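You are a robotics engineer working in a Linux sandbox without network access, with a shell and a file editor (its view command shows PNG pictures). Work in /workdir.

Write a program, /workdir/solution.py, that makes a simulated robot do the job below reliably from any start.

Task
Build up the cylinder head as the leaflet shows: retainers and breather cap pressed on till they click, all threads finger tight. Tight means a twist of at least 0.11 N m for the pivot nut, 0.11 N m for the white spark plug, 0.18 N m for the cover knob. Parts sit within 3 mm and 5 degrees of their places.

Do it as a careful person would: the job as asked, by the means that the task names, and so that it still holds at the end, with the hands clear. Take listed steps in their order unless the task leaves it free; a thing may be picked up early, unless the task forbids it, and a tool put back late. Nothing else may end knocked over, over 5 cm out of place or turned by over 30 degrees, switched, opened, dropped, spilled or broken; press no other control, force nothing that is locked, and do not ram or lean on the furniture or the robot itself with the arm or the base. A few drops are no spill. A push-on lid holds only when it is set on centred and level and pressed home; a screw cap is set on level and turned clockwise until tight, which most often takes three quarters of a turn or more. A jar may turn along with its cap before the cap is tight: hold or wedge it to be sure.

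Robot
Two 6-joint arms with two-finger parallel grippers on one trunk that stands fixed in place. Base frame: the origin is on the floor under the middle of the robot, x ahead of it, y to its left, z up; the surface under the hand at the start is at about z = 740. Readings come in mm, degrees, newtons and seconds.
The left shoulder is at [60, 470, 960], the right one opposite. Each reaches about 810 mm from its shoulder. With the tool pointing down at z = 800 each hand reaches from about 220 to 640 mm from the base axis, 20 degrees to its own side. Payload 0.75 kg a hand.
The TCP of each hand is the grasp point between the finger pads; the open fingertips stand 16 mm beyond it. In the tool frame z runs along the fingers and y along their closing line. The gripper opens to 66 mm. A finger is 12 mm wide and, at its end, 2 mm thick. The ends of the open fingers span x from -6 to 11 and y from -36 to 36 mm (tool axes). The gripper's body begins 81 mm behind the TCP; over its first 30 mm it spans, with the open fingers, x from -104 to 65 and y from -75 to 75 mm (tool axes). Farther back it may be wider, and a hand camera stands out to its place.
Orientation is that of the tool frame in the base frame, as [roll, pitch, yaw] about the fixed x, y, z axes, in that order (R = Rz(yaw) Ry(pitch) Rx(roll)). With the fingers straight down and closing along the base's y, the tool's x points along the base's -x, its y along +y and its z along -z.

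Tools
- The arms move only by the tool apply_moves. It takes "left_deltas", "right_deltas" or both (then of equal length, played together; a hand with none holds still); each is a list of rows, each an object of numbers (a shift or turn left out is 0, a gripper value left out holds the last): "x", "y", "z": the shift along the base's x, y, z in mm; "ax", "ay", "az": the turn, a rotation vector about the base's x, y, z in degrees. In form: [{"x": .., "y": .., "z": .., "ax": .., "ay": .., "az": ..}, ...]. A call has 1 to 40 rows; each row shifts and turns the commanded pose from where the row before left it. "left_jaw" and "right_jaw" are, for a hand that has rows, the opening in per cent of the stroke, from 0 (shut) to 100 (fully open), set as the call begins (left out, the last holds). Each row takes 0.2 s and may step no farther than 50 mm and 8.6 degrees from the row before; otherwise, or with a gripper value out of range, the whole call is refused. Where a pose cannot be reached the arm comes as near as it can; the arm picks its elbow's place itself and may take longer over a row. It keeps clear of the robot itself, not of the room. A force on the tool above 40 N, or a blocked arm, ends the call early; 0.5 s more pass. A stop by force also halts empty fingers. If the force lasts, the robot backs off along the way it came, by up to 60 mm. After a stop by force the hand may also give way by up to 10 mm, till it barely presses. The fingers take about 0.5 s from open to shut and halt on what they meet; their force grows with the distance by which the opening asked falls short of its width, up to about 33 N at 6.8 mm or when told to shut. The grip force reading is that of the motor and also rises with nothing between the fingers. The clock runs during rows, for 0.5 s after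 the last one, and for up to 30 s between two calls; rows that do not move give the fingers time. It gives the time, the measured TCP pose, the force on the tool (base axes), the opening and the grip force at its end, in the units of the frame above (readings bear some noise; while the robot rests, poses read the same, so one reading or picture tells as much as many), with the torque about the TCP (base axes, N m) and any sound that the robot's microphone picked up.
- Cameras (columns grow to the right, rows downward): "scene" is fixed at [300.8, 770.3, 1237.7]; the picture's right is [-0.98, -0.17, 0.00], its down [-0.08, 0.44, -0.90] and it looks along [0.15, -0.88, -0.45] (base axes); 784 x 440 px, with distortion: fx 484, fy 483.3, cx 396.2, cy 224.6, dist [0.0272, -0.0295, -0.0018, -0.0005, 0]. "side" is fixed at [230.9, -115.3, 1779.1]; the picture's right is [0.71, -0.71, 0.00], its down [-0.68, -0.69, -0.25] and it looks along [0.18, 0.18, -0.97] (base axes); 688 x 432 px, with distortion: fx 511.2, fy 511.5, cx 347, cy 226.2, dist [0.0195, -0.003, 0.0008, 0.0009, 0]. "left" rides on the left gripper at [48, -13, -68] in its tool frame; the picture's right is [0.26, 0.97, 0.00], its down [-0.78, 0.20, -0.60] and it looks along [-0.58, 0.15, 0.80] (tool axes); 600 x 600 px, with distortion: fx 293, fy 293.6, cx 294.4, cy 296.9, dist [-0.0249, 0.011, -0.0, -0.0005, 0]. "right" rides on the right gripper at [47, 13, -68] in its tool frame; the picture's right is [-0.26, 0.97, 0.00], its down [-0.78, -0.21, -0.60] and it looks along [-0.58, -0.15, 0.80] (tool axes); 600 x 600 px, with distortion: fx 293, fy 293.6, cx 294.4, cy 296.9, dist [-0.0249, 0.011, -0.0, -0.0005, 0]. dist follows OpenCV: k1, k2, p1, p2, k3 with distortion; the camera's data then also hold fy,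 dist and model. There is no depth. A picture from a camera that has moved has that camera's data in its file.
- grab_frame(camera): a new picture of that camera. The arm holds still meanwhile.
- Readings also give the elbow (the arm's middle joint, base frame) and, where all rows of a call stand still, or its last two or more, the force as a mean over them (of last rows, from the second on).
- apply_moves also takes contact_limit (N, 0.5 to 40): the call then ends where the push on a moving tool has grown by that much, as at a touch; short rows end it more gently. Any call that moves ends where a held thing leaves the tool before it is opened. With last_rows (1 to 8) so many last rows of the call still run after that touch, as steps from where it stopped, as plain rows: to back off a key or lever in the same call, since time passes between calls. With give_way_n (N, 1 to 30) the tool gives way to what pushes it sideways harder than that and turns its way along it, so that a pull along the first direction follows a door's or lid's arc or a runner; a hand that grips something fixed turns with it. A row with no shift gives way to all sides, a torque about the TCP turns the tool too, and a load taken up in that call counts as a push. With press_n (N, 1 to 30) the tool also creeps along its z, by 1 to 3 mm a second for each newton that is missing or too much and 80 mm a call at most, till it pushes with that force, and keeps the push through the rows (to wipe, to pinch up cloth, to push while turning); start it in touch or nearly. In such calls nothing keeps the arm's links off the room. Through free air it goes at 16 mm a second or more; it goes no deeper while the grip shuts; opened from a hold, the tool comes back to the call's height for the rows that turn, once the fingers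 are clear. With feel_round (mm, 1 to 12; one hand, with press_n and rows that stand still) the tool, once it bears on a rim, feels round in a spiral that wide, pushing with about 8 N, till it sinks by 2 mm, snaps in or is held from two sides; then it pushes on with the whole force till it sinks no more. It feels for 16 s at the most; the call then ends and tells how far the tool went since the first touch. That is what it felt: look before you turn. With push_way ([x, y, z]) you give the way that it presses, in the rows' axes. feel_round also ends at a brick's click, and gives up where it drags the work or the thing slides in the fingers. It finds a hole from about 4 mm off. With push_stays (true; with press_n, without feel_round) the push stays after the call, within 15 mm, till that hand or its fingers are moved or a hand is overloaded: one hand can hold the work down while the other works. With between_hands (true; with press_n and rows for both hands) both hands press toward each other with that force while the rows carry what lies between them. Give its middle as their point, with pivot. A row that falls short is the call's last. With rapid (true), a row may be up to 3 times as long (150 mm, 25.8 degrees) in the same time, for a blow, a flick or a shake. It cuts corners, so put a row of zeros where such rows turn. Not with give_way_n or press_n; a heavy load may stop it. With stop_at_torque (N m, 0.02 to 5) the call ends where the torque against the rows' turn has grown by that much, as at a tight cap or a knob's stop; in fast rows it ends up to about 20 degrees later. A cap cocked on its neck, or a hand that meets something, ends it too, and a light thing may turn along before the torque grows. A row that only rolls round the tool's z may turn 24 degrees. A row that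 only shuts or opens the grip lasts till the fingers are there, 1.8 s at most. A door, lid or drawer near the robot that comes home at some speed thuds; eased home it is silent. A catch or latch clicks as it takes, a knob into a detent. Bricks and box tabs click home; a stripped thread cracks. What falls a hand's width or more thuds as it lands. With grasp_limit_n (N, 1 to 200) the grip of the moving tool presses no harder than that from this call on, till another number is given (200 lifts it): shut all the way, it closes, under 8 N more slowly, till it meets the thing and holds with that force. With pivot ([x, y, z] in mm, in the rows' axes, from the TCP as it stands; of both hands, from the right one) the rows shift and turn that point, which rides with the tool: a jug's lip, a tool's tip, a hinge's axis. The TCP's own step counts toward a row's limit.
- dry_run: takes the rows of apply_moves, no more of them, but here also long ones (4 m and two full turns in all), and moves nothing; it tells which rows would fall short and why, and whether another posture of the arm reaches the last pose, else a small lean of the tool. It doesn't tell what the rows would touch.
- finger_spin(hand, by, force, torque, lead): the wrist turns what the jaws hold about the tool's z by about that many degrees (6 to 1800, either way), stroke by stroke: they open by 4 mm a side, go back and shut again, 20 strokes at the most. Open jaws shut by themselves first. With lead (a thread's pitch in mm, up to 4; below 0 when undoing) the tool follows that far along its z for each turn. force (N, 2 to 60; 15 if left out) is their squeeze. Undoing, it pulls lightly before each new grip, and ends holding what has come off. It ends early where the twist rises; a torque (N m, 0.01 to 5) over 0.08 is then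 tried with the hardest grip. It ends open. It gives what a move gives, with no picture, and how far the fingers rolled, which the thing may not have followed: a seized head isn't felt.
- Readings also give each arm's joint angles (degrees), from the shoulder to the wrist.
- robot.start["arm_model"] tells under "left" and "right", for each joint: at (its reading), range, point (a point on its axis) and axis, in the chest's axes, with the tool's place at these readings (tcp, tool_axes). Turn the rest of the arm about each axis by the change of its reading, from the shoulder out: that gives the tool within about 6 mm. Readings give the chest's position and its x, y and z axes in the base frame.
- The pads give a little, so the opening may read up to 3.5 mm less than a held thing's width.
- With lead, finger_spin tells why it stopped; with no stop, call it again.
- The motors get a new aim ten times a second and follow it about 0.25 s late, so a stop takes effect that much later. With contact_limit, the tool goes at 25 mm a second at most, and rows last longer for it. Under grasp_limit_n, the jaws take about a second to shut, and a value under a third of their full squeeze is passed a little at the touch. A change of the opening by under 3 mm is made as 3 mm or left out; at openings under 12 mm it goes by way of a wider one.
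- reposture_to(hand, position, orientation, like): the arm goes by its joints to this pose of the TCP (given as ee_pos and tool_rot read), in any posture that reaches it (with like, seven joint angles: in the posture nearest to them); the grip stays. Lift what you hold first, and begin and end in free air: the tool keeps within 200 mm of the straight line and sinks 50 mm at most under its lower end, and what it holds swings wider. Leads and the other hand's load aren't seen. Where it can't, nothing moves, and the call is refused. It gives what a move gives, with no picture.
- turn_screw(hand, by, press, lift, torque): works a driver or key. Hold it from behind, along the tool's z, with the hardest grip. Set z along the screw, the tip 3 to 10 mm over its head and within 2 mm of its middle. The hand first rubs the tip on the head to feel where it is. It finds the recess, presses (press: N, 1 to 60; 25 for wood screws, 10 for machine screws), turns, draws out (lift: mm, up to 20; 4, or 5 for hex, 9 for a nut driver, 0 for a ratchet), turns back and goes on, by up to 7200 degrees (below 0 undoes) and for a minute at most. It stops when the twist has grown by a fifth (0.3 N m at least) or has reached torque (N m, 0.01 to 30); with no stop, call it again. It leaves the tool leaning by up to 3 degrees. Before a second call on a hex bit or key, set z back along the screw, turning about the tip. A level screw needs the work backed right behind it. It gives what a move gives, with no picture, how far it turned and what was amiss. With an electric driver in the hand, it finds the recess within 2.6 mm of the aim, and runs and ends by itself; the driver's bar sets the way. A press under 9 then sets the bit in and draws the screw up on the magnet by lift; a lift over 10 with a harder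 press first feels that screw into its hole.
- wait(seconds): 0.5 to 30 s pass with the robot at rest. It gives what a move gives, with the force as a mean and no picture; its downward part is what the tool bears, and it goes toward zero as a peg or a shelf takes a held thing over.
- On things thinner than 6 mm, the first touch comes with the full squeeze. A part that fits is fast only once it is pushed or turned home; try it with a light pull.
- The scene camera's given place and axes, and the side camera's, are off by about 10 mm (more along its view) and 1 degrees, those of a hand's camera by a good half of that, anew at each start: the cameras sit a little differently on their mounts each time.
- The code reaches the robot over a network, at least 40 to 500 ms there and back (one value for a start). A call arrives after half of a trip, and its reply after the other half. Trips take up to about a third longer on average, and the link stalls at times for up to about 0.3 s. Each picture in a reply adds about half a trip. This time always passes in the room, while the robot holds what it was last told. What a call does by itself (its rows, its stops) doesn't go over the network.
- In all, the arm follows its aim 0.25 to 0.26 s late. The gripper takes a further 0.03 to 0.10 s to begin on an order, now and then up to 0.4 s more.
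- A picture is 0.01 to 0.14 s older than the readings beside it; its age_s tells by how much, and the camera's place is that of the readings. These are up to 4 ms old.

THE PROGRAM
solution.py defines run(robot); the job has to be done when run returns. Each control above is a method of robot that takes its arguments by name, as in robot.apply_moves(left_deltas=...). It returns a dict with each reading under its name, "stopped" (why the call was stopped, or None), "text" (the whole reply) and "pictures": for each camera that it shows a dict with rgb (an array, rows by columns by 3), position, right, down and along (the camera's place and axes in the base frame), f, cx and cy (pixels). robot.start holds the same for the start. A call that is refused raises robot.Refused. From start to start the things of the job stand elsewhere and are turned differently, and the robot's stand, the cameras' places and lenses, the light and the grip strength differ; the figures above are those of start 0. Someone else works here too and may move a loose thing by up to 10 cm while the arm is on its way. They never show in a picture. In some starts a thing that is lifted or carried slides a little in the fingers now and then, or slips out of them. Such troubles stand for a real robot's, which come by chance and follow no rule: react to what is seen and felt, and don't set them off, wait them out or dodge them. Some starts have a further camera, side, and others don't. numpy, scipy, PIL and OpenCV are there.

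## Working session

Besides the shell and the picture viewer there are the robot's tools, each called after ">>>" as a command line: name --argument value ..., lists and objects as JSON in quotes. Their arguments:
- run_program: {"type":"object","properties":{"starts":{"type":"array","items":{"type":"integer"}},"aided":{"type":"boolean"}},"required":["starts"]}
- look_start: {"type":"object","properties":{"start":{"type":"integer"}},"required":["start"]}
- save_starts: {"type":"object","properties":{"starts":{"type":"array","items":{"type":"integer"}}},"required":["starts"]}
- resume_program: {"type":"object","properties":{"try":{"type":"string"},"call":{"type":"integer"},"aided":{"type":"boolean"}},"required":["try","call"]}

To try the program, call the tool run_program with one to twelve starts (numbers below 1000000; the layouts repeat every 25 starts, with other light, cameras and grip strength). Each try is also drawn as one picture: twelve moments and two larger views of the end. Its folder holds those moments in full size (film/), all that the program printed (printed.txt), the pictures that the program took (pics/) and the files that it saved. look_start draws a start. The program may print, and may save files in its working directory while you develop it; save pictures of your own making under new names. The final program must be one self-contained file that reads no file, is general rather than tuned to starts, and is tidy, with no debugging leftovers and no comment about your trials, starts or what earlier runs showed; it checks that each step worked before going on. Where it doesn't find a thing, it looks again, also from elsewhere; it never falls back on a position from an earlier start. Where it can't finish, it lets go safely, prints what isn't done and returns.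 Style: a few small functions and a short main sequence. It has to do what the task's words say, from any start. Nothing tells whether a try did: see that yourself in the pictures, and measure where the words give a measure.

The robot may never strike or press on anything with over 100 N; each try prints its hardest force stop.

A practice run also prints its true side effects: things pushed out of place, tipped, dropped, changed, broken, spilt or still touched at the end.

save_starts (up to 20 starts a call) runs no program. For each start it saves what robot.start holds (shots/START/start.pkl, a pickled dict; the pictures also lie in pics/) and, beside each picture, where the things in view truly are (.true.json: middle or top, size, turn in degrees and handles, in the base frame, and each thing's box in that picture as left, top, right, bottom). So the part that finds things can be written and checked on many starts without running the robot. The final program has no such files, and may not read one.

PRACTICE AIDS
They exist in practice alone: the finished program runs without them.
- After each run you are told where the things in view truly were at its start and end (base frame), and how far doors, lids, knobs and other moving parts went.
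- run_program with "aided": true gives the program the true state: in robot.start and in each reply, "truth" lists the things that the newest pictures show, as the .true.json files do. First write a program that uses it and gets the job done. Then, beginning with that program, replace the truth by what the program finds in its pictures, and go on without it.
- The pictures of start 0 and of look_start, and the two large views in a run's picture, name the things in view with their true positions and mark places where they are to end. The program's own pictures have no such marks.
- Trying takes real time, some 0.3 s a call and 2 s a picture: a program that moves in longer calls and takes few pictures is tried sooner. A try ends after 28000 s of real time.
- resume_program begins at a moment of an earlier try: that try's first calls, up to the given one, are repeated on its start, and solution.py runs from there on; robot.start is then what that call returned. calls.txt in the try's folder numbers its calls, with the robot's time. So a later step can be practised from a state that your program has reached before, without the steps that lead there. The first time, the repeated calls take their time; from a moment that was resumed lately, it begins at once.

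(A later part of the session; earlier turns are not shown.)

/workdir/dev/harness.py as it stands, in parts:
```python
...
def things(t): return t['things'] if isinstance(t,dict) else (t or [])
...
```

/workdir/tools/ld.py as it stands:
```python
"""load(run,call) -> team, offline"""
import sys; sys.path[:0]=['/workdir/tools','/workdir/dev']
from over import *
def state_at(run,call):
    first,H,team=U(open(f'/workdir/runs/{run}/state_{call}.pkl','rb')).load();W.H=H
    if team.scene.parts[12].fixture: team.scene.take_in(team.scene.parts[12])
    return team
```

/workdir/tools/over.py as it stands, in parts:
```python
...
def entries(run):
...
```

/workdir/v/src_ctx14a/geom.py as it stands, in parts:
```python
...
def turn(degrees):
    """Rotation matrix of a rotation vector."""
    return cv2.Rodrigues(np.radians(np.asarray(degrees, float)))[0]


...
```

```bash
cd /workdir && ls runs/027_start101 | head -20; for s in 101 106 112; do echo "--- $s"; cat runs/027_start$s/printed.txt | tail -5; done; cat tools/ry.py; python - <<'E'
import sys; sys.path[:0]=['/workdir/tools']
from ld import *
for s in (101,106,112,103,107,110,113,114,117):
    E=entries(f'027_start{s}');last={}
    for c,e in E.items():
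        T=things(e['truth']);h=[t for t in T if 'cyl' in t['name']]
        if not h: continue
        H=np.r_[h[0]['centre'][:2],750];yaw=h[0]['yaw']+90
        for t in T:
            p=turn(-yaw*Z)@(np.array(t['centre'])-H)
            if t['name'] in NAMES and norm(p[:2])<70 and p[2]>90: last[t['name'],int(np.sign(p[1])) if abs(p[1])>8 else 0]=(p.round(1),round((t['yaw']+90-yaw+180)%360-180),t['tilt'])
    print(s)
    for k,v in last.items(): print('   ',k,*v)
E
```

```text
calls.txt
film
film.png
log.pkl
log.txt
pics
printed.txt
solution.py
state_1068.pkl
state_1081.pkl
state_1094.pkl
state_111.pkl
state_1127.pkl
state_1138.pkl
state_1164.pkl
state_1181.pkl
state_121.pkl
state_1215.pkl
state_1219.pkl
state_1231.pkl
--- 101
not done []
--- 106
not done []
--- 112
not done []
"""ry.py run: true rocker yaws over time"""
import sys,pickle,glob; import numpy as np
for d in sorted(glob.glob(f'/workdir/runs/{sys.argv[1]}_*')):
    L=pickle.load(open(d+'/log.pkl','rb'));n=0;last={};out=[]
    for e in L:
        if e['name']=='note': continue
        n+=1
        if e['name']!='grab_frame': continue
        t=e['reply'].get('truth');t=t['things'] if isinstance(t,dict) else t or []
        H=[x for x in t if 'cyl' in x['name'] and 'head' in x['name']]
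        if not H: continue
        h=np.array(H[0]['centre'])
        for x in t:
            if x['name']=='rocker arm' and abs(x['centre'][0]-h[0]-18)<8 and 880<x['centre'][2]<889:
                k='+' if x['centre'][1]>h[1] else '-';v=round((x['yaw']-H[0]['yaw']+180)%360-180)
                if last.get(k)!=v: out.append(f"{n}:{k}[{v} t{x['tilt']}]");last[k]=v
    print(d[-12:],' '.join(out))
101
    ('valve spring', 1) [ -3.7  19.9 107. ] 160 0
    ('valve spring', -1) [ -3.3 -20.1 107. ] 22 0
    ('spring retainer', 1) [ -3.7  19.9 122. ] 2 0
    ('spring retainer', -1) [ -4.3 -20.2 122. ] 179 0
    ('push rod', 1) [ 41.3  20.5 103. ] -23 2
    ('push rod', -1) [ 42.7 -19.5 108. ] 92 0
    ('rocker arm', 1) [ 20.3  19.7 135. ] -1 0
    ('rocker arm', -1) [ 20.7 -20.3 135. ] 1 0
    ('pivot nut', 1) [ 18.3  19.7 145. ] 53 0
    ('pivot nut', -1) [ 17.7 -20.4 145. ] -59 0
    ('white spark plug', 0) [-54.    0.1 120. ] 122 0
    ('cork gasket', 0) [ 18.   -0.4 100. ] -180 0
    ('rocker cover', 0) [ 18.    0.6 135. ] 0 0
    ('cover knob', 0) [ 18.   -0.4 148. ] -92 0
    ('breather cap', 0) [ 45.   -0.4 171. ] -78 0
106
    ('valve spring', 1) [ -3.7  19.9 107. ] 58 0
    ('valve spring', -1) [ -4.3 -19.2 107. ] 30 0
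    ('spring retainer', 1) [ -3.7  19.9 122. ] -136 0
    ('spring retainer', -1) [ -4.3 -20.2 122. ] -73 0
    ('push rod', 1) [ 42.3  20.5 105. ] -43 1
    ('push rod', -1) [ 42.7 -19.5 104. ] 94 1
    ('rocker arm', 1) [ 20.3  20.7 135. ] -1 0
    ('rocker arm', -1) [ 19.7 -20.3 135. ] 0 0
    ('pivot nut', 1) [ 18.3  19.7 145. ] 68 0
    ('pivot nut', -1) [ 17.7 -20.4 145. ] 97 0
    ('white spark plug', 0) [-54.    0.1 120. ] 75 0
    ('cork gasket', 0) [ 18.    0.6 100. ] -1 0
    ('rocker cover', 0) [ 17.    0.6 135. ] -1 0
    ('cover knob', 0) [ 18.   -0.4 148. ] -175 0
    ('cover knob', 1) [  9.7   8.3 201. ] 77 28
    ('cover knob', -1) [ 34.5 -14.8 234. ] 58 54
    ('breather cap', 0) [ 46.    0.6 171. ] 178 0
112
    ('valve spring', 1) [ -4.  20. 107.] -19 0
    ('valve spring', -1) [ -4. -19. 107.] -30 0
    ('spring retainer', 1) [ -4.  20. 122.] -66 0
    ('spring retainer', -1) [ -4. -20. 122.] -176 0
    ('push rod', 1) [42. 20. 92.] -43 1
    ('push rod', -1) [ 42. -20.  91.] 58 0
    ('rocker arm', 1) [ 19.  20. 135.] -1 0
    ('rocker arm', -1) [ 20. -20. 135.] -1 0
    ('pivot nut', 1) [ 18.  20. 145.] -23 0
    ('pivot nut', -1) [ 18. -20. 145.] 56 0
    ('white spark plug', 0) [-54.   0. 120.] 120 0
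    ('cork gasket', 0) [ 18.   1. 100.] -180 0
    ('rocker cover', 0) [ 18.   1. 135.] 0 0
    ('cover knob', 0) [ 18.   0. 148.] -114 0
    ('breather cap', 0) [ 46.   1. 171.] 88 0
103
    ('valve spring', 1) [ -4.3  20.2 107. ] -138 0
    ('valve spring', -1) [ -4.7 -19.8 107. ] -53 0
    ('spring retainer', 1) [ -4.3  20.2 122. ] -99 0
    ('spring retainer', -1) [ -4.7 -19.8 122. ] 91 0
    ('push rod', 1) [ 41.7  20.6 103. ] 52 0
    ('push rod', -1) [ 41.3 -19.5 106. ] -33 1
    ('rocker arm', 1) [ 19.7  20.3 135. ] 2 0
    ('rocker arm', -1) [ 19.3 -19.7 135. ] 0 0
    ('pivot nut', 1) [ 17.7  20.4 145. ] 56 0
    ('pivot nut', -1) [ 17.3 -19.6 145. ] 100 0
    ('white spark plug', 0) [-54.    0.9 120. ] -178 0
    ('cork gasket', 0) [ 17.    0.4 100. ] -180 0
107
    ('valve spring', 1) [ -4.  19. 142.] -62 2
    ('valve spring', -1) [ -4. -20. 107.] -88 0
    ('spring retainer', 1) [ -4.  20. 122.] 124 0
    ('spring retainer', -1) [ -4. -20. 122.] -8 0
    ('push rod', 1) [ 42.  21. 108.] 61 1
    ('push rod', -1) [ 42. -19.  92.] 57 1
    ('rocker arm', 1) [ 20.  20. 135.] 0 0
    ('rocker arm', -1) [ 20. -20. 135.] -2 0
    ('pivot nut', 1) [ 18.  20. 145.] -84 0
    ('pivot nut', -1) [ 18. -20. 145.] 161 0
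    ('white spark plug', 0) [-54.   0. 120.] -105 0
    ('cork gasket', 0) [ 21.   0. 113.] 0 3
110
    ('valve spring', 1) [ -4.  20. 107.] -4 0
    ('valve spring', -1) [ -4. -20. 107.] 115 0
    ('spring retainer', 1) [ -4.  20. 122.] 30 0
    ('spring retainer', -1) [ -4. -20. 122.] 174 0
    ('push rod', 1) [42. 20. 98.] -21 0
    ('push rod', -1) [ 42. -21.  99.] 46 2
    ('rocker arm', 1) [ 20.  20. 135.] 0 0
    ('rocker arm', -1) [ 20. -20. 135.] 0 0
    ('pivot nut', 1) [ 18.  20. 145.] 86 0
    ('pivot nut', -1) [ 18. -20. 145.] -76 0
    ('white spark plug', 0) [-54.   0. 120.] -58 0
    ('cork gasket', 0) [ 19.   0. 115.] 0 7
113
    ('valve spring', 1) [ -4.  21. 107.] 32 0
    ('valve spring', -1) [ -4. -19. 107.] -54 0
    ('valve spring', 0) [-15.  -6. 155.] 74 4
    ('spring retainer', 1) [ -4.  20. 122.] -53 0
    ('spring retainer', -1) [ -4. -20. 122.] -46 0
    ('push rod', 1) [ 42.  20. 101.] -19 0
    ('push rod', -1) [ 41. -21.  97.] -32 1
    ('rocker arm', 1) [ 19.  20. 135.] -3 0
    ('rocker arm', -1) [ 20. -20. 135.] 2 0
    ('pivot nut', 1) [ 18.  20. 145.] -173 0
    ('pivot nut', -1) [ 18. -20. 145.] 138 0
    ('white spark plug', 0) [-54.   1. 120.] 43 0
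    ('cork gasket', 0) [ 18.   0. 100.] 0 0
    ('rocker cover', 0) [ 18.   0. 135.] 0 0
114
    ('valve spring', 1) [ -4.4  19.7 107. ] 4 0
    ('valve spring', -1) [ -3.7 -19.3 107. ] -53 0
    ('spring retainer', 1) [ -4.4  19.7 122. ] -139 0
    ('spring retainer', -1) [ -3.6 -20.3 122. ] -72 0
    ('push rod', 1) [ 40.7  19.9 104. ] -19 1
    ('push rod', -1) [ 42.5 -20.1 109. ] 98 1
    ('rocker arm', 1) [ 19.7  19.4 135. ] -1 0
    ('rocker arm', -1) [ 19.4 -19.7 135. ] 1 0
    ('pivot nut', 1) [ 17.6  20.3 145. ] 97 0
    ('pivot nut', -1) [ 18.4 -19.8 145. ] 173 0
    ('white spark plug', 0) [-54.1  -0.8 120. ] -74 0
    ('cork gasket', 0) [ 18.    0.3 100. ] 0 0
    ('rocker cover', 0) [ 18.    0.3 135. ] 0 0
    ('cover knob', 0) [ 18.    0.3 154. ] 9 0
117
    ('valve spring', 1) [ -4.3  20.2 107. ] -162 0
    ('valve spring', -1) [ -4.7 -20.8 107. ] -8 180
    ('spring retainer', 1) [ -4.3  20.2 122. ] 166 0
    ('spring retainer', -1) [ -4.7 -19.8 122. ] 3 0
    ('push rod', 1) [ 41.7  19.6 103. ] -13 1
    ('push rod', -1) [ 41.3 -19.5  97. ] -23 1
    ('rocker arm', 1) [ 19.7  19.3 135. ] -2 0
    ('rocker arm', -1) [ 19.3 -20.7 135. ] -1 0
    ('pivot nut', 1) [ 17.7  19.4 145. ] -67 0
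    ('pivot nut', -1) [ 17.3 -20.6 145. ] -35 0
    ('white spark plug', 0) [-54.   -0.1 120. ] -180 0
```

```bash
cd /workdir && for s in 101 106 112; do echo "--- $s"; grep -E "twist|snug|tight|stroke" runs/027_start$s/log.txt | grep -B3 -A1 "snug" | cut -c1-190 | sed 's/F \[[^]]*\]//' | grep -v "^--"; done; tail -3 runs/027_start101/calls.txt | cut -c1-300
```

```text
--- 101
612   twist [ 18.   20.  148.7] roll 125.2  T [-0.18, 0.08, 0.04] gap 14.1   None
615   twist [ 18.1  19.8 148.2] roll 125.2  T [-0.11, 0.08, 0.06] gap 14.1   None
618   twist [ 18.1  10.1 147.8] roll 124.7  T [-0.09, 0.14, 0.26] gap 12.8   None
621   snug [ 17.7  20.4 147.5] roll -69.4  T [0.0, -0.01, 0.15] gap 15.0   |true [ 18.3  20.7 145. ] err [-0.3 -0.7 -0.1] yaw 51 tilt 0
624  tight [ 18.5  19.9 138.2] tilt 0.2 yaw -39 0.97 True |true [ 18.3  20.7 145. ] err [ 0.2 -0.7 -0.5] yaw 51 tilt 0
711   twist [ 17.8 -20.2 145.3] roll 119.8  T [-0.09, 0.13, 0.18] gap 15.4   None
715   twist [ 25.4 -34.3 146.2] roll 84.9  T [0.07, -0.06, 0.11] gap 0.0   14
719   twist [  8.4 -11.6 155. ] roll -77.9  T [0.02, -0.15, 0.1] gap 0.0   3
722   snug [  9.8 -10.5 154.2] roll -78.1  T [-0.11, 0.03, 0.05] gap 0.0   |true [ 17.7 -20.4 145. ] err [ 0.3  0.4 -0.1] yaw -61 tilt 0
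725  tight [ 17.9 -20.1 137.3] tilt 0.0 yaw 6 0.80 True |true [ 17.7 -20.4 145. ] err [ 0.2  0.3 -1.4] yaw -62 tilt 0
793   twist [-53.9  -0.9 111.6] roll 103.3  T [-0.23, 0.06, 0.16] gap 22.7   None
797   twist [-53.5  -0.6 111.2] roll 11.2  T [0.02, -0.09, -0.03] gap 19.8   10
801   twist [-55.4   0.4 113.4] roll -107.6  T [0.13, -0.19, -0.03] gap 19.8   2
803   snug [-53.9  -0.8 112.8] roll -90.9  T [0.12, -0.04, 0.49] gap 22.4   |true [-54.    0.1 120. ] err [-0.2 -0.1  0. ] yaw 120 tilt 0
806  tight [-53.8   0.1  81.6] tilt 0.1 yaw 122 0.83 True |true [-54.    0.1 120. ] err [0.2 0.1 0.2] yaw 120 tilt 0
1311   twist [ 19.1  -0.7 178.3] roll 109.2  T [-0.1, -0.06, 0.15] gap 25.9   None
1315   twist [ 18.1   0.7 178.7] roll -92.6  T [0.18, -0.3, -0.14] gap 25.6   2
1319   twist [ 18.2  -0.5 183. ] roll -126.7  T [0.28, -0.27, -0.16] gap 25.6   0
1321   snug [ 18.6   0.2 182.9] roll -85.2  T [0.07, -0.12, 0.41] gap 25.6   |true [ 18.   -0.4 148. ] err [0.7 0.5 0.6] yaw -87 tilt 0
1324  tight [ 18.7   0.2 108.4] tilt 0.5 yaw 134 0.94 True |true [ 18.   -0.4 148. ] err [ 0.8  0.3 -1.6] yaw -94 tilt 0
--- 106
499   twist [ 17.1  19.9 148.5] roll 101.0  T [0.03, -0.06, 0.14] gap 13.3   None
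503   twist [ 15.5  20.3 147.5] roll 65.7  T [0.1, 0.27, 0.09] gap 13.1   14
507   twist [ 17.2  19.4 150.8] roll -111.9  T [0.12, 0.01, 0.07] gap 13.3   2
509   snug [ 16.6  20.2 149.5] roll -93.9  T [0.06, 0.06, 0.3] gap 14.7   |true [ 17.3  19.6 145. ] err [0.7 0.4 0.4] yaw 67 tilt 0
512  tight [ 18.   20.  139.2] tilt 0.4 yaw 39 0.94 True |true [ 17.3  20.6 145. ] err [ 0.7 -0.6  0.5] yaw 66 tilt 0
588   twist [ 16.8 -20.6 149.7] roll 108.6  T [-0.11, 0.19, 0.09] gap 13.3   None
592   twist [ 16.  -20.  148.9] roll 91.7  T [-0.06, 0.05, 0.04] gap 13.3   15
596   twist [ 19.1 -23.7 147.9] roll -83.2  T [-0.03, 0.09, 0.04] gap 13.3   3
598   snug [ 17.8 -21.9 147.4] roll -85.7  T [0.16, -0.01, 0.33] gap 13.3   |true [ 17.7 -19.4 145. ] err [ 0.3 -0.6  0.4] yaw 96 tilt 0
601  tight [ 17.7 -20.2 137.2] tilt 0.2 yaw 68 0.87 True |true [ 17.7 -19.4 145. ] err [ 0.1 -0.8 -1.5] yaw 95 tilt 0
660   twist [-55.    0.5 112.5] roll 108.9  T [-0.19, 0.18, 0.13] gap 19.8   None
664   twist [-55.2  -0.6 112. ] roll 5.6  T [-0.04, -0.06, -0.03] gap 19.9   9
668   twist [-55.3  -0.1 112.6] roll -115.4  T [-0.1, -0.11, -0.29] gap 19.8   1
670   snug [-53.9  -1.2 112.6] roll -85.9  T [0.05, 0.03, 0.47] gap 22.6   |true [-54.1   1.1 120. ] err [-0.1 -1.1  0. ] yaw 73 tilt 0
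673  tight [-54.    0.2  82. ] tilt 0.2 yaw 77 0.80 True |true [-54.1   1.1 120. ] err [ 0.1 -1.1  0.6] yaw 73 tilt 0
1229   twist [ 17.1   0.3 181.9] roll 132.2  T [0.14, -0.13, 0.16] gap 25.5   None
1233   twist [ 17.5  -1.7 181.4] roll -70.6  T [-0.09, 0.24, -0.12] gap 25.7   2
1237   twist [ 16.7  -0.5 179.1] roll -104.0  T [0.07, 0.08, -0.14] gap 25.5   0
1239   snug [ 16.7   0.3 179.8] roll -62.8  T [0.14, -0.02, 0.56] gap 25.5   |true [ 18.   -0.4 148. ] err [-0.1 -0.   0.8] yaw -160 tilt 0
1242  tight [ 17.9  -0.2 109.4] tilt 0.4 yaw 164 0.79 True |true [ 18.   -0.4 148. ] err [-0.2 -0.1 -0.6] yaw -177 tilt 0
--- 112
478   twist [ 17.9  20.7 147.6] roll 99.7  T [-0.12, 0.13, 0.11] gap 13.1   None
482   twist [ 17.9  20.6 147.3] roll 97.7  T [0.02, -0.15, 0.02] gap 13.4   16
486   twist [ 17.3  21.4 147.4] roll -83.4  T [0.02, -0.08, 0.02] gap 13.4   4
488   snug [ 17.   21.2 147.2] roll -94.2  T [-0.02, 0.01, -0.01] gap 14.1   |true [ 18.  20. 145.] err [0.  0.  0.3] yaw -23 tilt 0
491  tight [ 17.9  20.  139.1] tilt 0.2 yaw -76 0.75 True |true [ 18.  20. 145.] err [-0.  -0.   0.4] yaw -23 tilt 0
562   twist [ 17.7 -21.3 149.4] roll 108.6  T [-0.03, 0.16, 0.14] gap 15.0   None
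566   twist [ 28.1 -29.9 149.6] roll 86.8  T [0.04, -0.1, -0.01] gap 0.0   15
570   twist [ 16.2 -19.4 147.5] roll -106.0  T [0.05, -0.15, 0.01] gap 13.4   2
572   snug [ 17.6 -20.1 148.1] roll -86.2  T [-0.1, 0.19, 0.2] gap 15.0   |true [ 18. -20. 145.] err [ 0.   0.  -0.1] yaw 56 tilt 0
575  tight [ 18.1 -20.  137.7] tilt 0.1 yaw 85 0.91 True |true [ 18. -20. 145.] err [ 0.1  0.  -1. ] yaw 55 tilt 0
645   twist [-53.8  -0.5 112.6] roll 103.4  T [0.11, -0.16, 0.08] gap 22.4   None
649   twist [-55.4  -0.6 112.8] roll 15.7  T [0.29, 0.03, 0.02] gap 19.8   10
653   twist [-55.3   0.4 112.4] roll -104.1  T [0.07, -0.22, -0.12] gap 19.8   2
655   snug [-56.    1.8 112.9] roll -91.0  T [-0.04, 0.14, 0.48] gap 21.8   |true [-54.   0. 120.] err [-0.2 -0.   0. ] yaw 120 tilt 0
658  tight [-54.1  -0.   80.7] tilt 0.2 yaw 121 0.84 True |true [-54.   0. 120.] err [ 0.  -0.1 -0.7] yaw 120 tilt 0
1213   twist [ 17.1  -1.3 179.5] roll 157.6  T [-0.07, -0.22, 0.09] gap 25.6   None
1217   twist [ 17.6   0.1 178.9] roll -40.9  T [0.0, 0.09, -0.04] gap 25.6   3
1221   twist [ 17.2  -0.3 182.1] roll -77.6  T [-0.09, 0.17, -0.07] gap 25.6   0
1223   snug [ 18.2   1.7 182.3] roll -37.5  T [-0.03, -0.01, 0.42] gap 25.6   |true [ 18.   0. 148.] err [ 0.2  0.  -0.1] yaw -108 tilt 0
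1226  tight [ 18.2   0.1 107.9] tilt 0.4 yaw -0 0.89 True |true [ 18.   0. 148.] err [ 0.  -0.1 -2.1] yaw -114 tilt 0
1371 2106.4 s apply_moves
1372 2107.7 s apply_moves
1373 2111.8 s apply_moves
```

```bash
cd /workdir && for s in 101 103 106 107 110 112 113 114 117; do echo "--- $s"; awk '/== gasket/{f=1} /== cover/{f=0} f' runs/027_start$s/log.txt | grep -E "plan|inspect|SETBACK|caught|aside|lower" | cut -c1-150 | sed 's/F \[.*//' | awk '{ if ($2=="lower") {l=$0} else { if (l!="") print l; l=""; print } }' | tail -9; done
```

```text
--- 101
1052   caught [-24.4 -38.4 111.5] roll -96.1 
1064   lower 0.5 0 7.6
1064   caught [-22.  -37.8 111.7] roll -94.5 
1067 !! SETBACK gasket the gasket does not go in 
1079   lower -1 0 -0.34
1081  aside [-69.4 186.7   0. ] tilt 0.0 yaw 180 0.51 |true [-73.5 185.5   4. ] err [ 4.1  1.1 -2. ] yaw 178 tilt 1
1081  plan gasket right cost 24 lean 0 w 9 gap 21.0 final True tilt 0
1122   lower 0 7.5 -0.18
1127  inspect 0.95 True [18.4 -0.7 98. ] tilt 0.3 yaw 179 |true [ 18.    0.6 100. ] err [ 0.5 -1.3  0. ] yaw 178 tilt 0
--- 103
1200  plan gasket left cost 32 lean -9 w 9 gap 20.02940321130919 final True tilt 9
1209 !! SETBACK gasket the fingers did not close on the gasket 
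1211  plan gasket left cost 29 lean -9 w 9 gap 26.873764768692777 final True tilt 1
1214  plan gasket left cost 45 lean -9 w 9 gap 16.0 final True tilt 9
1216  plan gasket left cost 47 lean -9 w 9 gap 16.0 final True tilt 9
1253   lower 0 0.0 3.62
1253   caught [-23.9   0.9 121.1] roll -139.9 
1271   lower 0 5.0 0.79
1276  inspect 0.87 True [18.5 -0.2 97.9] tilt 0.2 yaw -180 |true [ 17.    0.4 100. ] err [ 1.5 -0.6 -0.1] yaw -178 tilt 0
--- 106
934  plan gasket right cost 27 lean 18 w 9 gap 24.123875185930217 final True tilt 20
944 !! SETBACK gasket the fingers did not close on the gasket 
947  plan gasket right cost 26 lean 9 w 9 gap 21.0 final True tilt 8
955 !! SETBACK gasket the fingers did not close on the gasket 
957  plan gasket right cost 27 lean 0 w 9 gap 21.0 final True tilt 5
969 !! SETBACK gasket the fingers did not close on the gasket 
971  plan gasket right cost 28 lean 0 w 9 gap 21.0 final True tilt 9
1005   lower 0.5 0 -0.61
1009  inspect 0.86 True [18.1  0.4 97.8] tilt 0.6 yaw 180 |true [ 18.   -0.4 100. ] err [ 0.1  0.7 -0.2] yaw -2 tilt 0
--- 107
1475   lower 5.03 7.5 6.02
1475   caught [-20.3 -40.  111.3] roll -99.0 
1496   lower 5.22 7.5 6.13
1496   caught [-20.7 -38.5 111.4] roll -98.6 
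1508   lower 0.5 0 5.79
1508   caught [-20.4 -39.  111.6] roll -99.8 
1532   lower 0.5 0 4.84
1532   caught [-18.8 -39.2 111.5] roll -99.8 
1535 !! SETBACK gasket the gasket does not go in 
--- 110
1533   lower 0.5 0 8.36
1533   caught [-20.5 -37.  112.1] roll -79.1 
1554   lower 7.14 5.0 7.81
1554   caught [-24.6 -38.1 111.3] roll -79.7 
1572   lower 7.19 2.5 8.14
1572   caught [-24.5 -38.9 111.4] roll -80.1 
1587   lower 0.5 0 8.58
1587   caught [-21.9 -38.2 111.9] roll -79.6 
1590 !! SETBACK gasket the gasket does not go in 
--- 112
889   caught [-21.4 -36.9 111.6] roll -95.5 
907   lower 7.02 5.0 8.11
907   caught [-23.6 -40.5 111.4] roll -95.7 
910 !! SETBACK gasket the gasket does not go in 
922   lower -1 0 -3.3
925  aside [-139.5  168.4    0. ] tilt 0.0 yaw 150 0.52 |true [-139.  166.    7.] err [-0.5  2.4 -5. ] yaw 150 tilt 1
925  plan gasket right cost 29 lean 0 w 9 gap 21.0 final True tilt 0
963   lower 0 7.5 1.96
968  inspect 0.96 True [18.1 -0.3 98. ] tilt 0.4 yaw -180 |true [ 17.   1. 100.] err [ 1.1 -1.3 -0. ] yaw -180 tilt 0
--- 113
1147  plan gasket left cost 30 lean 18 w 9 gap 21.0 final True tilt 18
1196   lower 0 7.5 1.29
1201  inspect 0.87 True [18.1  0.8 98.1] tilt 0.4 yaw 180 |true [ 18.   1. 100.] err [ 0.1 -0.2  0.1] yaw 0 tilt 0
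--- 114
1311   caught [-23.2 -37.1 111.7] roll -79.6 
1314 !! SETBACK gasket the gasket does not go in 
1327   lower -1 0 1.0
1330  aside [  30.3 -113.3   21. ] tilt 0.0 yaw -179 0.53 |true [  31.9 -112.    24. ] err [-1.6 -1.2 -1. ] yaw 177 tilt 0
1330  plan gasket right cost 29 lean 0 w 9 gap 21.0 final True tilt 0
1364   lower 0.5 0 3.77
1364   caught [-24.2   2.  121.2] roll -51.5 
1391   lower 0 7.5 1.95
1396  inspect 0.95 True [18.6 -0.8 97.3] tilt 1.1 yaw 180 |true [ 18.    0.3 100. ] err [ 0.6 -1.1 -0.7] yaw -4 tilt 0
--- 117
1440 !! SETBACK gasket the gasket does not lie as was thought 
1467  plan gasket left cost 22 lean -9 w 9 gap 26.873764768692777 final True tilt 9
1469  plan gasket left cost 27 lean 0 w 9 gap 21.0 final True tilt 13
1478 !! SETBACK gasket stopped in row 4 (left hand): the held thing left the tool; the commanded pose is now the measured one 
1523   lower 0.5 0 1.04
1527  inspect 0.81 False [18.6 -1.7 94.2] tilt 4.3 yaw -178 |true [-41.4 -97.6  19. ] err [60.1 95.8 77.2] yaw 7 tilt 13
1527 !! SETBACK gasket the gasket does not sit right 
1536  inspect 0.85 False [18.3  0.  94.3] tilt 0.7 yaw 0 |true [-41.4 -97.6  19. ] err [59.7 97.7 77.3] yaw 7 tilt 13
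1562 !! SETBACK gasket the gasket is not to be seen 
```

```bash
cd /workdir && cat src/geom.py src/sight.py
```

```text
import copy
import itertools
from collections import Counter, namedtuple
from contextlib import suppress
from dataclasses import dataclass
from functools import cache, cached_property

import cv2
import numpy as np
from numpy.linalg import inv, norm
from scipy.optimize import LinearConstraint, least_squares, milp
from scipy.spatial import ConvexHull
from scipy.spatial.transform import Rotation

# ---------------------------------------------------------------- geometry

X, Y, Z = np.eye(3)


def unit(v):
    return np.asarray(v, float) / (norm(v, axis=-1, keepdims=True) + 1e-12)


def turn(degrees):
    """Rotation matrix of a rotation vector."""
    return cv2.Rodrigues(np.radians(np.asarray(degrees, float)))[0]


def turn_vector(rotation):
    return np.degrees(cv2.Rodrigues(np.ascontiguousarray(rotation[:3, :3]))[0].ravel())


def angle(a, b):
    return np.degrees(np.arccos(np.clip(unit(a) @ unit(b), -1, 1)))


def bearing(v):
    return np.degrees(np.arctan2(v[1], v[0]))


def pose(place=(0, 0, 0), rotation=np.eye(3)):
    frame = np.eye(4)
    frame[:3, :3], frame[:3, 3] = rotation, place
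    return frame


def nudge(x):
    return pose(x[:3], turn(x[3:6]))


def apply(frame, points):
    return np.asarray(points, float) @ frame[:3, :3].T + frame[:3, 3]


def apply_each(frames, points):
    return points @ frames[:, :3, :3].transpose(0, 2, 1) + frames[:, None, :3, 3]


def lifted(frame, height, way=Z):
    return pose(height * way) @ frame


def about(point, degrees):
    """The motion that turns round a point."""
    return pose(point, turn(degrees)) @ pose(-np.asarray(point, float))


def ring(radius, z, centre=(0, 0), sides=24):
    t = np.arange(sides) * 2 * np.pi / sides
    return np.c_[centre[0] + radius * np.cos(t), centre[1] + radius * np.sin(t), np.full(sides, z)]


def plate(size, radius, z, centre=(0, 0)):
    """Corners of a rectangle with rounded corners."""
    steps = np.linspace(0, 90, 5 if radius else 1)
    t = np.radians(np.concatenate([steps + 90 * k for k in range(4)]))
    corners = np.repeat([(1, 1), (-1, 1), (-1, -1), (1, -1)], len(steps), 0)
    xy = centre + corners * (np.array(size) / 2 - radius) + radius * np.c_[np.cos(t), np.sin(t)]
    return np.c_[xy, np.full(len(t), z)]


def prism(outline, top):
    return np.vstack([outline, outline * (1, 1, 0) + top * Z])


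def post(radius, bottom, top, centre=(0, 0), sides=24):
    return prism(ring(radius, bottom, centre, sides), top)


def faces(corners):
    """Bounding planes of the convex hull."""
    return np.unique(ConvexHull(corners).equations.round(5), axis=0)


def depth_outside(solids, points):
    """How far each point is, at the least, from the nearest solid; negative inside."""
    return np.min([(points @ s[:, :3].T + s[:, 3]).max(-1) for s in solids], 0)


def entry(solid, eye, rays):
    """After how many of its lengths each ray enters the solid."""
    rate = rays @ solid[:, :3].T
    t = -(solid[:, :3] @ eye + solid[:, 3]) / np.where(rate == 0, 1e-9, rate)
    enter, leave = np.where(rate < 0, t, 0).max(1), np.where(rate >= 0, t, np.inf).min(1)
    return np.where(enter < leave, enter, np.inf)


def behind(solid, eye, points):
    """Which points the solid hides from the eye."""
    return entry(solid, eye, points - eye) < 1.0002


def moved(solids, frame):
    back = inv(frame)
    return [solid @ back for solid in solids]


def scatter(triangles, area):
    """About one point for each `area` of the triangles, with the number of its triangle."""
    total = np.cumsum(norm(np.cross(*(triangles[:, 1:] - triangles[:, :1]).transpose(1, 0, 2)), axis=1) / 2)
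    for n, i in enumerate(np.searchsorted(total, np.arange(area / 2, total[-1], area))):
        a, b = sorted((n * 0.7549 % 1, n * 0.5698 % 1))
        yield i, (a, b - a, 1 - b) @ triangles[i]


class Shape:
    """Convex solids with rims and printed lines on them, sampled along their edges."""

    SMOOTH, SHARP, PRINTED = range(3)

    def __init__(self, solids, rims=(), prints=(), lines=(), step=2.0):
        self.bodies, self.solids = solids, [faces(corners) for corners in solids]
        self.corners = np.vstack([*solids, *lines])
        self.step, rows, skin = step, [], []
        for owner, corners in enumerate(solids):
            hull = ConvexHull(corners)
            skin += [np.r_[p, hull.equations[i, :3], owner] for i, p in scatter(corners[hull.simplices], 2 * step ** 2)]
            for i, k in itertools.product(range(len(hull.simplices)), range(3)):
                j = hull.neighbors[i, k]
                n1, n2 = hull.equations[[i, j], :3]
                if i < j and n1 @ n2 < 0.9999:
                    ends = corners[np.delete(hull.simplices[i], k)]
                    rows += self._sample(*ends, n1, n2, n1 @ n2 < 0.8, owner)
        for kind, loops in ((self.SHARP, rims), (self.PRINTED, prints)):
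            for loop in loops:
                up = unit(np.cross(loop[1] - loop[0], loop[2] - loop[1]))
                for a, b in zip(loop, np.roll(loop, -1, 0)):
                    rows += self._sample(a + 0.1 * up, b + 0.1 * up, up, up, kind, -1)
        for a, b in lines:
            rows += self._sample(a, b, Z, -Z, self.SHARP, -1)
        self.rows, self.skin = (self._bare(np.array(found)) for found in (rows, skin))

    def _sample(self, a, b, n1, n2, kind, owner):
        count = max(1, round(norm(b - a) / self.step))
        return [np.r_[a + (b - a) * (k + 0.5) / count, unit(b - a), n1, n2, kind, norm(b - a) / count, owner] for k in range(count)]

    def _bare(self, rows):
        """Leave out what lies within or against another of the solids."""
        for owner, solid in enumerate(self.solids):
            rows = rows[(rows[:, -1] == owner) | (depth_outside([solid], rows[:, :3]) > 0.01)] if len(rows) else rows
        return rows

    def _unhidden(self, rows, eye):
        for owner, solid in enumerate(self.solids):
            rows = rows[(rows[:, -1] == owner) | ~behind(solid, eye, rows[:, :3])]
        return rows

    def edges(self, eye):
        """Points, directions and kinds of the edges that show from the eye."""
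        rows = self.rows
        f1, f2 = (((eye - rows[:, :3]) * rows[:, k:k + 3]).sum(1) > 0 for k in (6, 9))
        rows = self._unhidden(rows[(f1 != f2) | (f1 & (rows[:, 12] != self.SMOOTH))], eye)
        return rows[:, :3], rows[:, 3:6], rows[:, 12] == self.PRINTED

    def surface(self, eye):
        """Points of the surface that shows from the eye, the area that each shows, and its solid."""
        rows = self._unhidden(self.skin[((eye - self.skin[:, :3]) * self.skin[:, 3:6]).sum(1) > 0], eye)
        return rows[:, :3], 2 * self.step ** 2 * (unit(eye - rows[:, :3]) * rows[:, 3:6]).sum(1), rows[:, 6].astype(int)


HOOK = [lambda *a: None]  # dev
note = lambda *a: HOOK[0](*a)  # dev
from geom import *

# ---------------------------------------------------------------- pictures

BINS = 8


class Picture:
    """A camera frame. `blind` holds the solids that block its view, in its own frame, and `hands` those of the robot."""

    def __init__(self, data):
        self.rgb = np.ascontiguousarray(data["rgb"])
        self.focal = np.array([data["f"], data.get("fy", data["f"])])
        self.centre = np.array([data["cx"], data["cy"]])
        self.dist = np.array(data.get("dist", np.zeros(5)), float)
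        u, _, v = np.linalg.svd(np.c_[data["right"], data["down"], data["along"]])
        self.pose = pose(data["position"], u @ v)
        self.blind, self.hands = [], []

    def pixels(self, points):
        """Pixels of points given in the camera's frame."""
        xy = np.clip(points[..., :2] / np.maximum(points[..., 2:], 1), -1.8, 1.8)
        x, y = xy[..., :1], xy[..., 1:]
        k1, k2, p1, p2, k3 = self.dist
        r = x * x + y * y
        skew = np.concatenate([2 * p1 * x * y + p2 * (r + 2 * x * x), p1 * (r + 2 * y * y) + 2 * p2 * x * y], -1)
        return (xy * (1 + r * (k1 + r * (k2 + r * k3))) + skew) * self.focal + self.centre

    def shows(self, points):
        uv = self.pixels(points)
        seen = (points[:, 2] > 15) & (uv > 4).all(1) & (uv < np.array(self.rgb.shape[1::-1]) - 5).all(1)
        for solid in self.blind:
            seen[seen] = ~behind(solid, np.zeros(3), points[seen])
        return seen

    def outline(self, shape, frame):
        """The visible edges of a shape that stands at `frame` before the camera."""
        points, ways, printed = shape.edges(inv(frame)[:3, 3])
        seen = self.shows(apply(frame, points))
        points, ways = points[seen], ways[seen]
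        uv = self.pixels(apply(frame, points))
        along = unit(self.pixels(apply(frame, points + 0.1 * ways)) - uv)
        return points, uv, along, printed[seen]

    def repainted(self, rgb):
        other = copy.copy(self)
        other.__dict__ = {name: value for name, value in vars(self).items() if name not in ("tone", "chamfer")}
        other.rgb = rgb
        return other

    @cached_property
    def tone(self):
        return 16 * np.sqrt(cv2.GaussianBlur(self.rgb.astype(np.float32), (0, 0), 0.8) + 4)

    @cached_property
    def chamfer(self):
        """For each direction, the distance from every pixel to the nearest edge that runs that way."""
        smooth = cv2.GaussianBlur(self.tone, (0, 0), 0.7)
        dx, dy = (cv2.Sobel(smooth, cv2.CV_16S, *d) for d in ((1, 0), (0, 1)))
        size = np.hypot(dx, dy)
        low = max(14.0, 3 * float(np.median(size.max(2))))
        edge = cv2.Canny(dx, dy, low, 1.5 * low, L2gradient=True) > 0
        slope = np.take_along_axis(np.arctan2(dx, -dy), size.argmax(2)[..., None], 2)[..., 0] * BINS / np.pi
        off = [np.abs((slope - k + BINS / 2) % BINS - BINS / 2) for k in range(BINS)]
        return np.array([cv2.distanceTransform(np.uint8(~edge | (o > 0.9)), cv2.DIST_L2, 3).clip(0, 999) for o in off], np.float16)

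    def misfit(self, uv, along):
        """Distance from each pixel to an edge of the given direction."""
        way = np.rint(np.arctan2(along[:, 1], along[:, 0]) * BINS / np.pi).astype(int) % BINS
        u, v = (np.clip(np.rint(uv[..., k]).astype(int), 0, self.rgb.shape[1 - k] - 1) for k in (0, 1))
        return np.float32(self.chamfer[way, v, u])

    def crossings(self, uv, along, printed, window):
        """Offsets and strengths of the four clearest edges on a line across each point."""
        s = np.arange(-window - 3, window + 3.1, 0.5)
        line = uv[:, None] + s[:, None] * (along @ [[0, -1], [1, 0]])[:, None]
        tone = sum(sample(self.tone, line + k * along[:, None]) for k in (-1, 0, 1)) / 3
        step = norm(tone[:, 8:-4] - tone[:, 4:-8], axis=2) / 3.4
        white = cv2.GaussianBlur(tone[..., 0] + tone[..., 2], (7, 1), 1.2)
        left, mid, right = white[:, :-12], white[:, 6:-6], white[:, 12:]
        ridge = np.where(mid - np.maximum(left, right) > 4, (2 * mid - left - right) / 8, 0)
        r = np.where(printed[:, None], ridge, step)
        peaks = np.where((r[:, 1:-1] > r[:, :-2]) & (r[:, 1:-1] >= r[:, 2:]) & (r[:, 1:-1] > 2), r[:, 1:-1], 0)
        i = np.argsort(-peaks, 1)[:, :4]
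        a, b, c = (np.take_along_axis(r, i + k, 1) for k in range(3))
        shift = np.clip((a - c) / (2 * np.minimum(a - 2 * b + c, -1e-6)), -0.5, 0.5)
        return s[i + 7] + shift / 2, np.minimum(np.take_along_axis(peaks, i, 1) / 12, 1)

    def support(self, shape, frame):
        """For each point of the shape's outline, how well it lies on an edge."""
        _, uv, along, printed = self.outline(shape, frame)
        offset, strength = self.crossings(uv, along, printed, 2) if len(uv) else np.zeros((2, 0, 1))
        return (np.sqrt(strength) * np.exp(-offset ** 2 / 2)).max(1)


def sample(image, uv):
    return cv2.remap(image, np.float32(uv), None, cv2.INTER_LINEAR, borderMode=cv2.BORDER_REPLICATE)


def linearise(views, place, x):
    """For each view the visible edge points, and how they move in the picture with x."""
    frames = [place(x + 1e-3 * e) for e in np.eye(len(x))]
    for k, ((picture, shape), frame) in enumerate(zip(views, place(x))):
        points, uv, along, printed = picture.outline(shape, frame)
        if len(points):
            rate = np.stack([picture.pixels(apply(f[k], points)) - uv for f in frames], -1) / 1e-3
            yield picture, uv, along, printed, rate


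def search(views, place, x, scales, seed=0):
    """Annealed random search for the x that lays the shapes' edges on the pictures' edges."""
    rng, cloud = np.random.default_rng(seed), None
    found = list(linearise(views, place, x))
    for scale in scales:
        if cloud is None:
            cloud = rng.normal(size=(6000, len(x)))
        else:
            cloud = cloud[rng.integers(len(cloud), size=(3, 2000))]
            cloud = cloud[0] + (cloud[1] - cloud[2]) * rng.uniform(0, 0.7, (2000, 1)) ** 2
        cost = (cloud ** 2).sum(1) / 400
        for picture, uv, along, _, rate in found:
            few = slice(None, None, 1 + len(uv) // 250)
            guess = uv[few] + np.einsum("pij,nj->npi", rate[few], cloud - x)
            cost += np.minimum(picture.misfit(guess, along[few]) / scale, 1).mean(1) / len(found)
        cloud = cloud[np.argsort(cost)[:120]]
    return cloud[0]


def fit(views, place, x, windows):
    """Fit x, which is standard normal beforehand, so that each (picture, shape) agrees at place(x).

    Returns x, its information matrix and the share of the edges that were found.
    """
    information, share = np.eye(len(x)), 0
    for window in windows:
        sigma, rows = max(0.7, 0.3 * window), []
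        for picture, uv, along, printed, rate in linearise(views, place, x):
            across = np.einsum("pi,pij->pj", along @ [[0, -1], [1, 0]], rate)
            rows.append((across, *picture.crossings(uv, along, printed, window)))
        if not rows:
            break
        rate, offset, strength = (np.vstack(column) for column in zip(*rows))
        step = np.zeros(len(x))
        for _ in range(8):
            error = offset - (rate @ step)[:, None]
            weight = strength * np.exp(-0.5 * (error / sigma) ** 2)
            weight /= weight.sum(1, keepdims=True) + 0.1
            gain = rate.T / (2 * sigma) ** 2
            information = gain * weight.sum(1) @ rate + np.eye(len(x))
            step += np.linalg.solve(information, gain @ (weight * error).sum(1) - x - step)
        x, share = x + step, (weight.sum(1) > 0.4).mean()
    return x, information, share
```

```bash
cd /workdir && python tools/over.py 027_start117 260 2.4 3 203 204 269 203n 204n 269n
```

```text
(no output)
```

View /workdir/v/a.png

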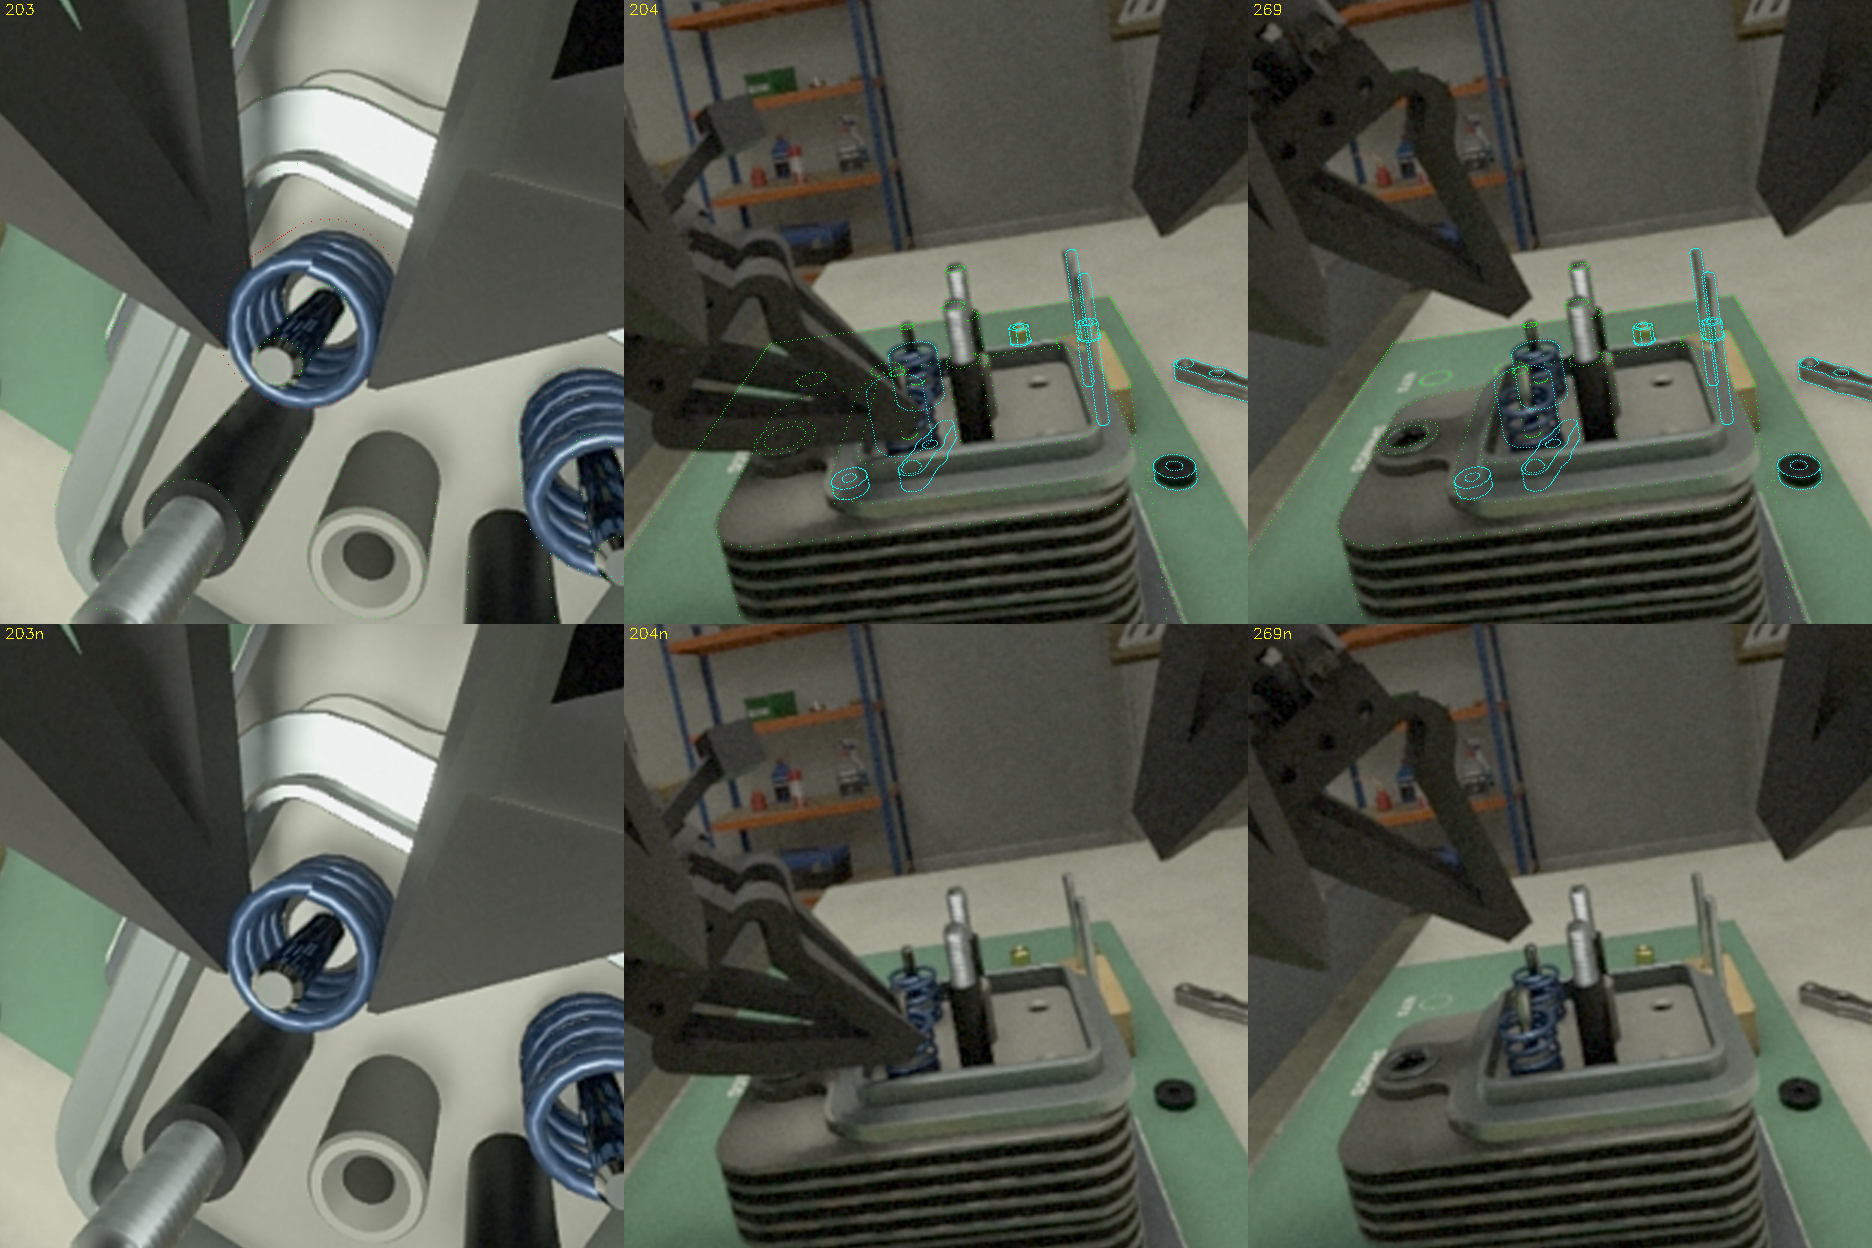

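```bash
cd /workdir && cat tools/ed.py tools/ld.py tools/fall.sh tools/st2.sh tools/p1.py
```

```text
def sub(f,a,b,n=1):
    f=f if '/' in f else f'/workdir/src/{f}.py'
    s=open(f).read();assert s.count(a)>=1,(f,a);open(f,'w').write(s.replace(a,b) if n==0 else s.replace(a,b,n))
def redef(f,name,text):
    """replace a top-level def or a method by name"""
    import re
    f=f if '/' in f else f'/workdir/src/{f}.py'
    L=open(f).read().split('\n');i=next(k for k,l in enumerate(L) if re.match(rf'\s*(def|class) {name}\b',l));ind=len(L[i])-len(L[i].lstrip())
    j=next((k for k in range(i+1,len(L)) if L[k].strip() and len(L[k])-len(L[k].lstrip())<=ind),len(L))
    while not L[j-1].strip(): j-=1
    if not text:
        while j<len(L) and not L[j].strip(): j+=1
    open(f,'w').write('\n'.join(L[:i]+(text.strip('\n').split('\n') if text else [])+L[j:]))
"""load(run,call) -> team, offline"""
import sys; sys.path[:0]=['/workdir/tools','/workdir/dev']
from over import *
def state_at(run,call):
    first,H,team=U(open(f'/workdir/runs/{run}/state_{call}.pkl','rb')).load();W.H=H
    if team.scene.parts[12].fixture: team.scene.take_in(team.scene.parts[12])
    return team
export OMP_NUM_THREADS=1 OPENBLAS_NUM_THREADS=1; cd /workdir; (python3 tools/f2.py A 0 1 2 3 4 5 6 7 8 9 10 11 > v/fa.txt 2>&1 &  python3 tools/f2.py B 13 15 16 17 18 19 20 21 22 23 24 > v/fb.txt 2>&1; wait); cat v/fa.txt v/fb.txt | sed 's/leaf \[[^]]*\]//'
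export OMP_NUM_THREADS=1 OPENBLAS_NUM_THREADS=1; cd /workdir
(timeout 550 python3 tools/stub.py $1 $2 > v/a.txt 2>&1 & timeout 550 python3 tools/stub.py $3 $4 > v/b.txt 2>&1; wait)
tail -n 8 v/a.txt; tail -n 8 v/b.txt
for s in $1 $3; do echo "-- $s"; grep -A8 "hook error\|Traceback" /tmp/stub/x_start$s/log.txt | tail -n 20; grep "SETBACK" /tmp/stub/x_start$s/log.txt | sed 's/ F \[.*//; s/^[0-9]* !! SETBACK//' | sort | uniq -c; done
"""offline planning over layouts with found poses"""
import sys; sys.path[:0]=['/workdir/tools']
from surv import *
from job import *
KINDS={k.name:k for k in NAMES.values()}
FOUND={**pickle.load(open('/workdir/v/foundA.pkl','rb')),**pickle.load(open('/workdir/v/foundB.pkl','rb'))}
def team_for(L):
    T,H=start_truth(L);work=pose(H);S=Scene(apply(inv(work),prism(plate((500,1500),0,-250,(-110,0)),-120)+(60,0,960)));S.stand=FOUND[L][1]
    for name,f,sc,ok,t in FOUND[L][0]:
        p=next(p for p in S.parts if p.kind.name==name and p.pose is None);p.pose=f
    arms=[]
    for s in('left','right'):
        a=Arm.__new__(Arm);a.side=s;a.shoulder=shoulder(s);a.mount=MOUNT[s];a.scene=S;a.cal=Calibration(pose(-a.shoulder)@work,a.mount);a.q=np.array([-10*np.sign(a.shoulder[1]),-25,125,0,70,0]);a.whim=np.zeros(6);a.held=None;arms.append(a)
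    arms[0].mate,arms[1].mate=arms[::-1]
    for a in arms: a.parked=True;a.gap=66
    return arms,S,H
def lean_of(g): return round(np.degrees(np.arctan2(-g.tool[2,0],-g.tool[2,2])))
if __name__=='__main__':
  for L in map(int,sys.argv[1:]):
    arms,S,H=team_for(L);o=[];t0=time.time()
    for part in S.parts:
        k=part.kind;w=k.name.split()[-1][:3]+':'
        try:
            for n in range(4):
                plan=choose(arms,S,part);c,j=giving(plan.arm,S.relief(part),plan.ends,plan.grasp.hold,plan.grasp.width);end=plan.ends.poses[j]
                w+=f"{plan.arm.side[0]}{plan.cost:.0f}/{lean_of(plan.grasp)}"+(f"~{norm(turn_vector(inv(plan.grasp.tool)@plan.grasp.hold)):.0f}" if np.abs(plan.grasp.tool-plan.grasp.hold).max()>.01 else '')+('' if plan.ends.final else f"({end[0,3]:.0f},{end[1,3]:.0f},{angle(end[:3,2],Z):.0f})>")
                if plan.ends.final:
                    if k is GASKET: w+=f"d{end[2,3]-98:.0f}"
                    break
                rest=min(k.rests,key=lambda r:norm(r[2]-end[2,:3]) if k.turns<3 else min(abs(r[2,2]-e[2,2]) for e in k.alike(end)));best=None
                up=end[2,:3];want=rest[2] if k.turns<3 else (np.sign(up[2])*Z if abs(rest[2,2])>.9 else unit(up*(1,1,0)))
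                fix=turn(unit(np.cross(want,up))*angle(want,up));part.pose=resting(k,apply(end,k.middle)[None,:2],(end[:3,:3]@fix)[None])[0][0];part.perched=False
            part.pose=lifted(part.goal,k.loose);part.perched=True
            if k.thread: a,T=stroke(arms,S,part);w+=f" s{a.side[0]}{15*(len(T)-1)}/{angle(T[0][:3,2],-Z):.0f}"
            if k.click:
                tools=np.vstack([leaning(spun(lifted(part.pose,k.click[0])),lean,FINGER_EDGE) for lean in range(9,50,8)]);a,t=approach(arms,S.relief(part),tools,k.click[1]);w+=f" p{angle(t[:3,2],-Z):.0f}" if a else ' NOPRESS'
        except Setback as e: w+=' !!'+str(e)
        part.pose=part.goal;part.perched=True;o.append(w)
    print(L,H[:2],' '.join(o),f'{time.time()-t0:.0f}s',flush=True)
```

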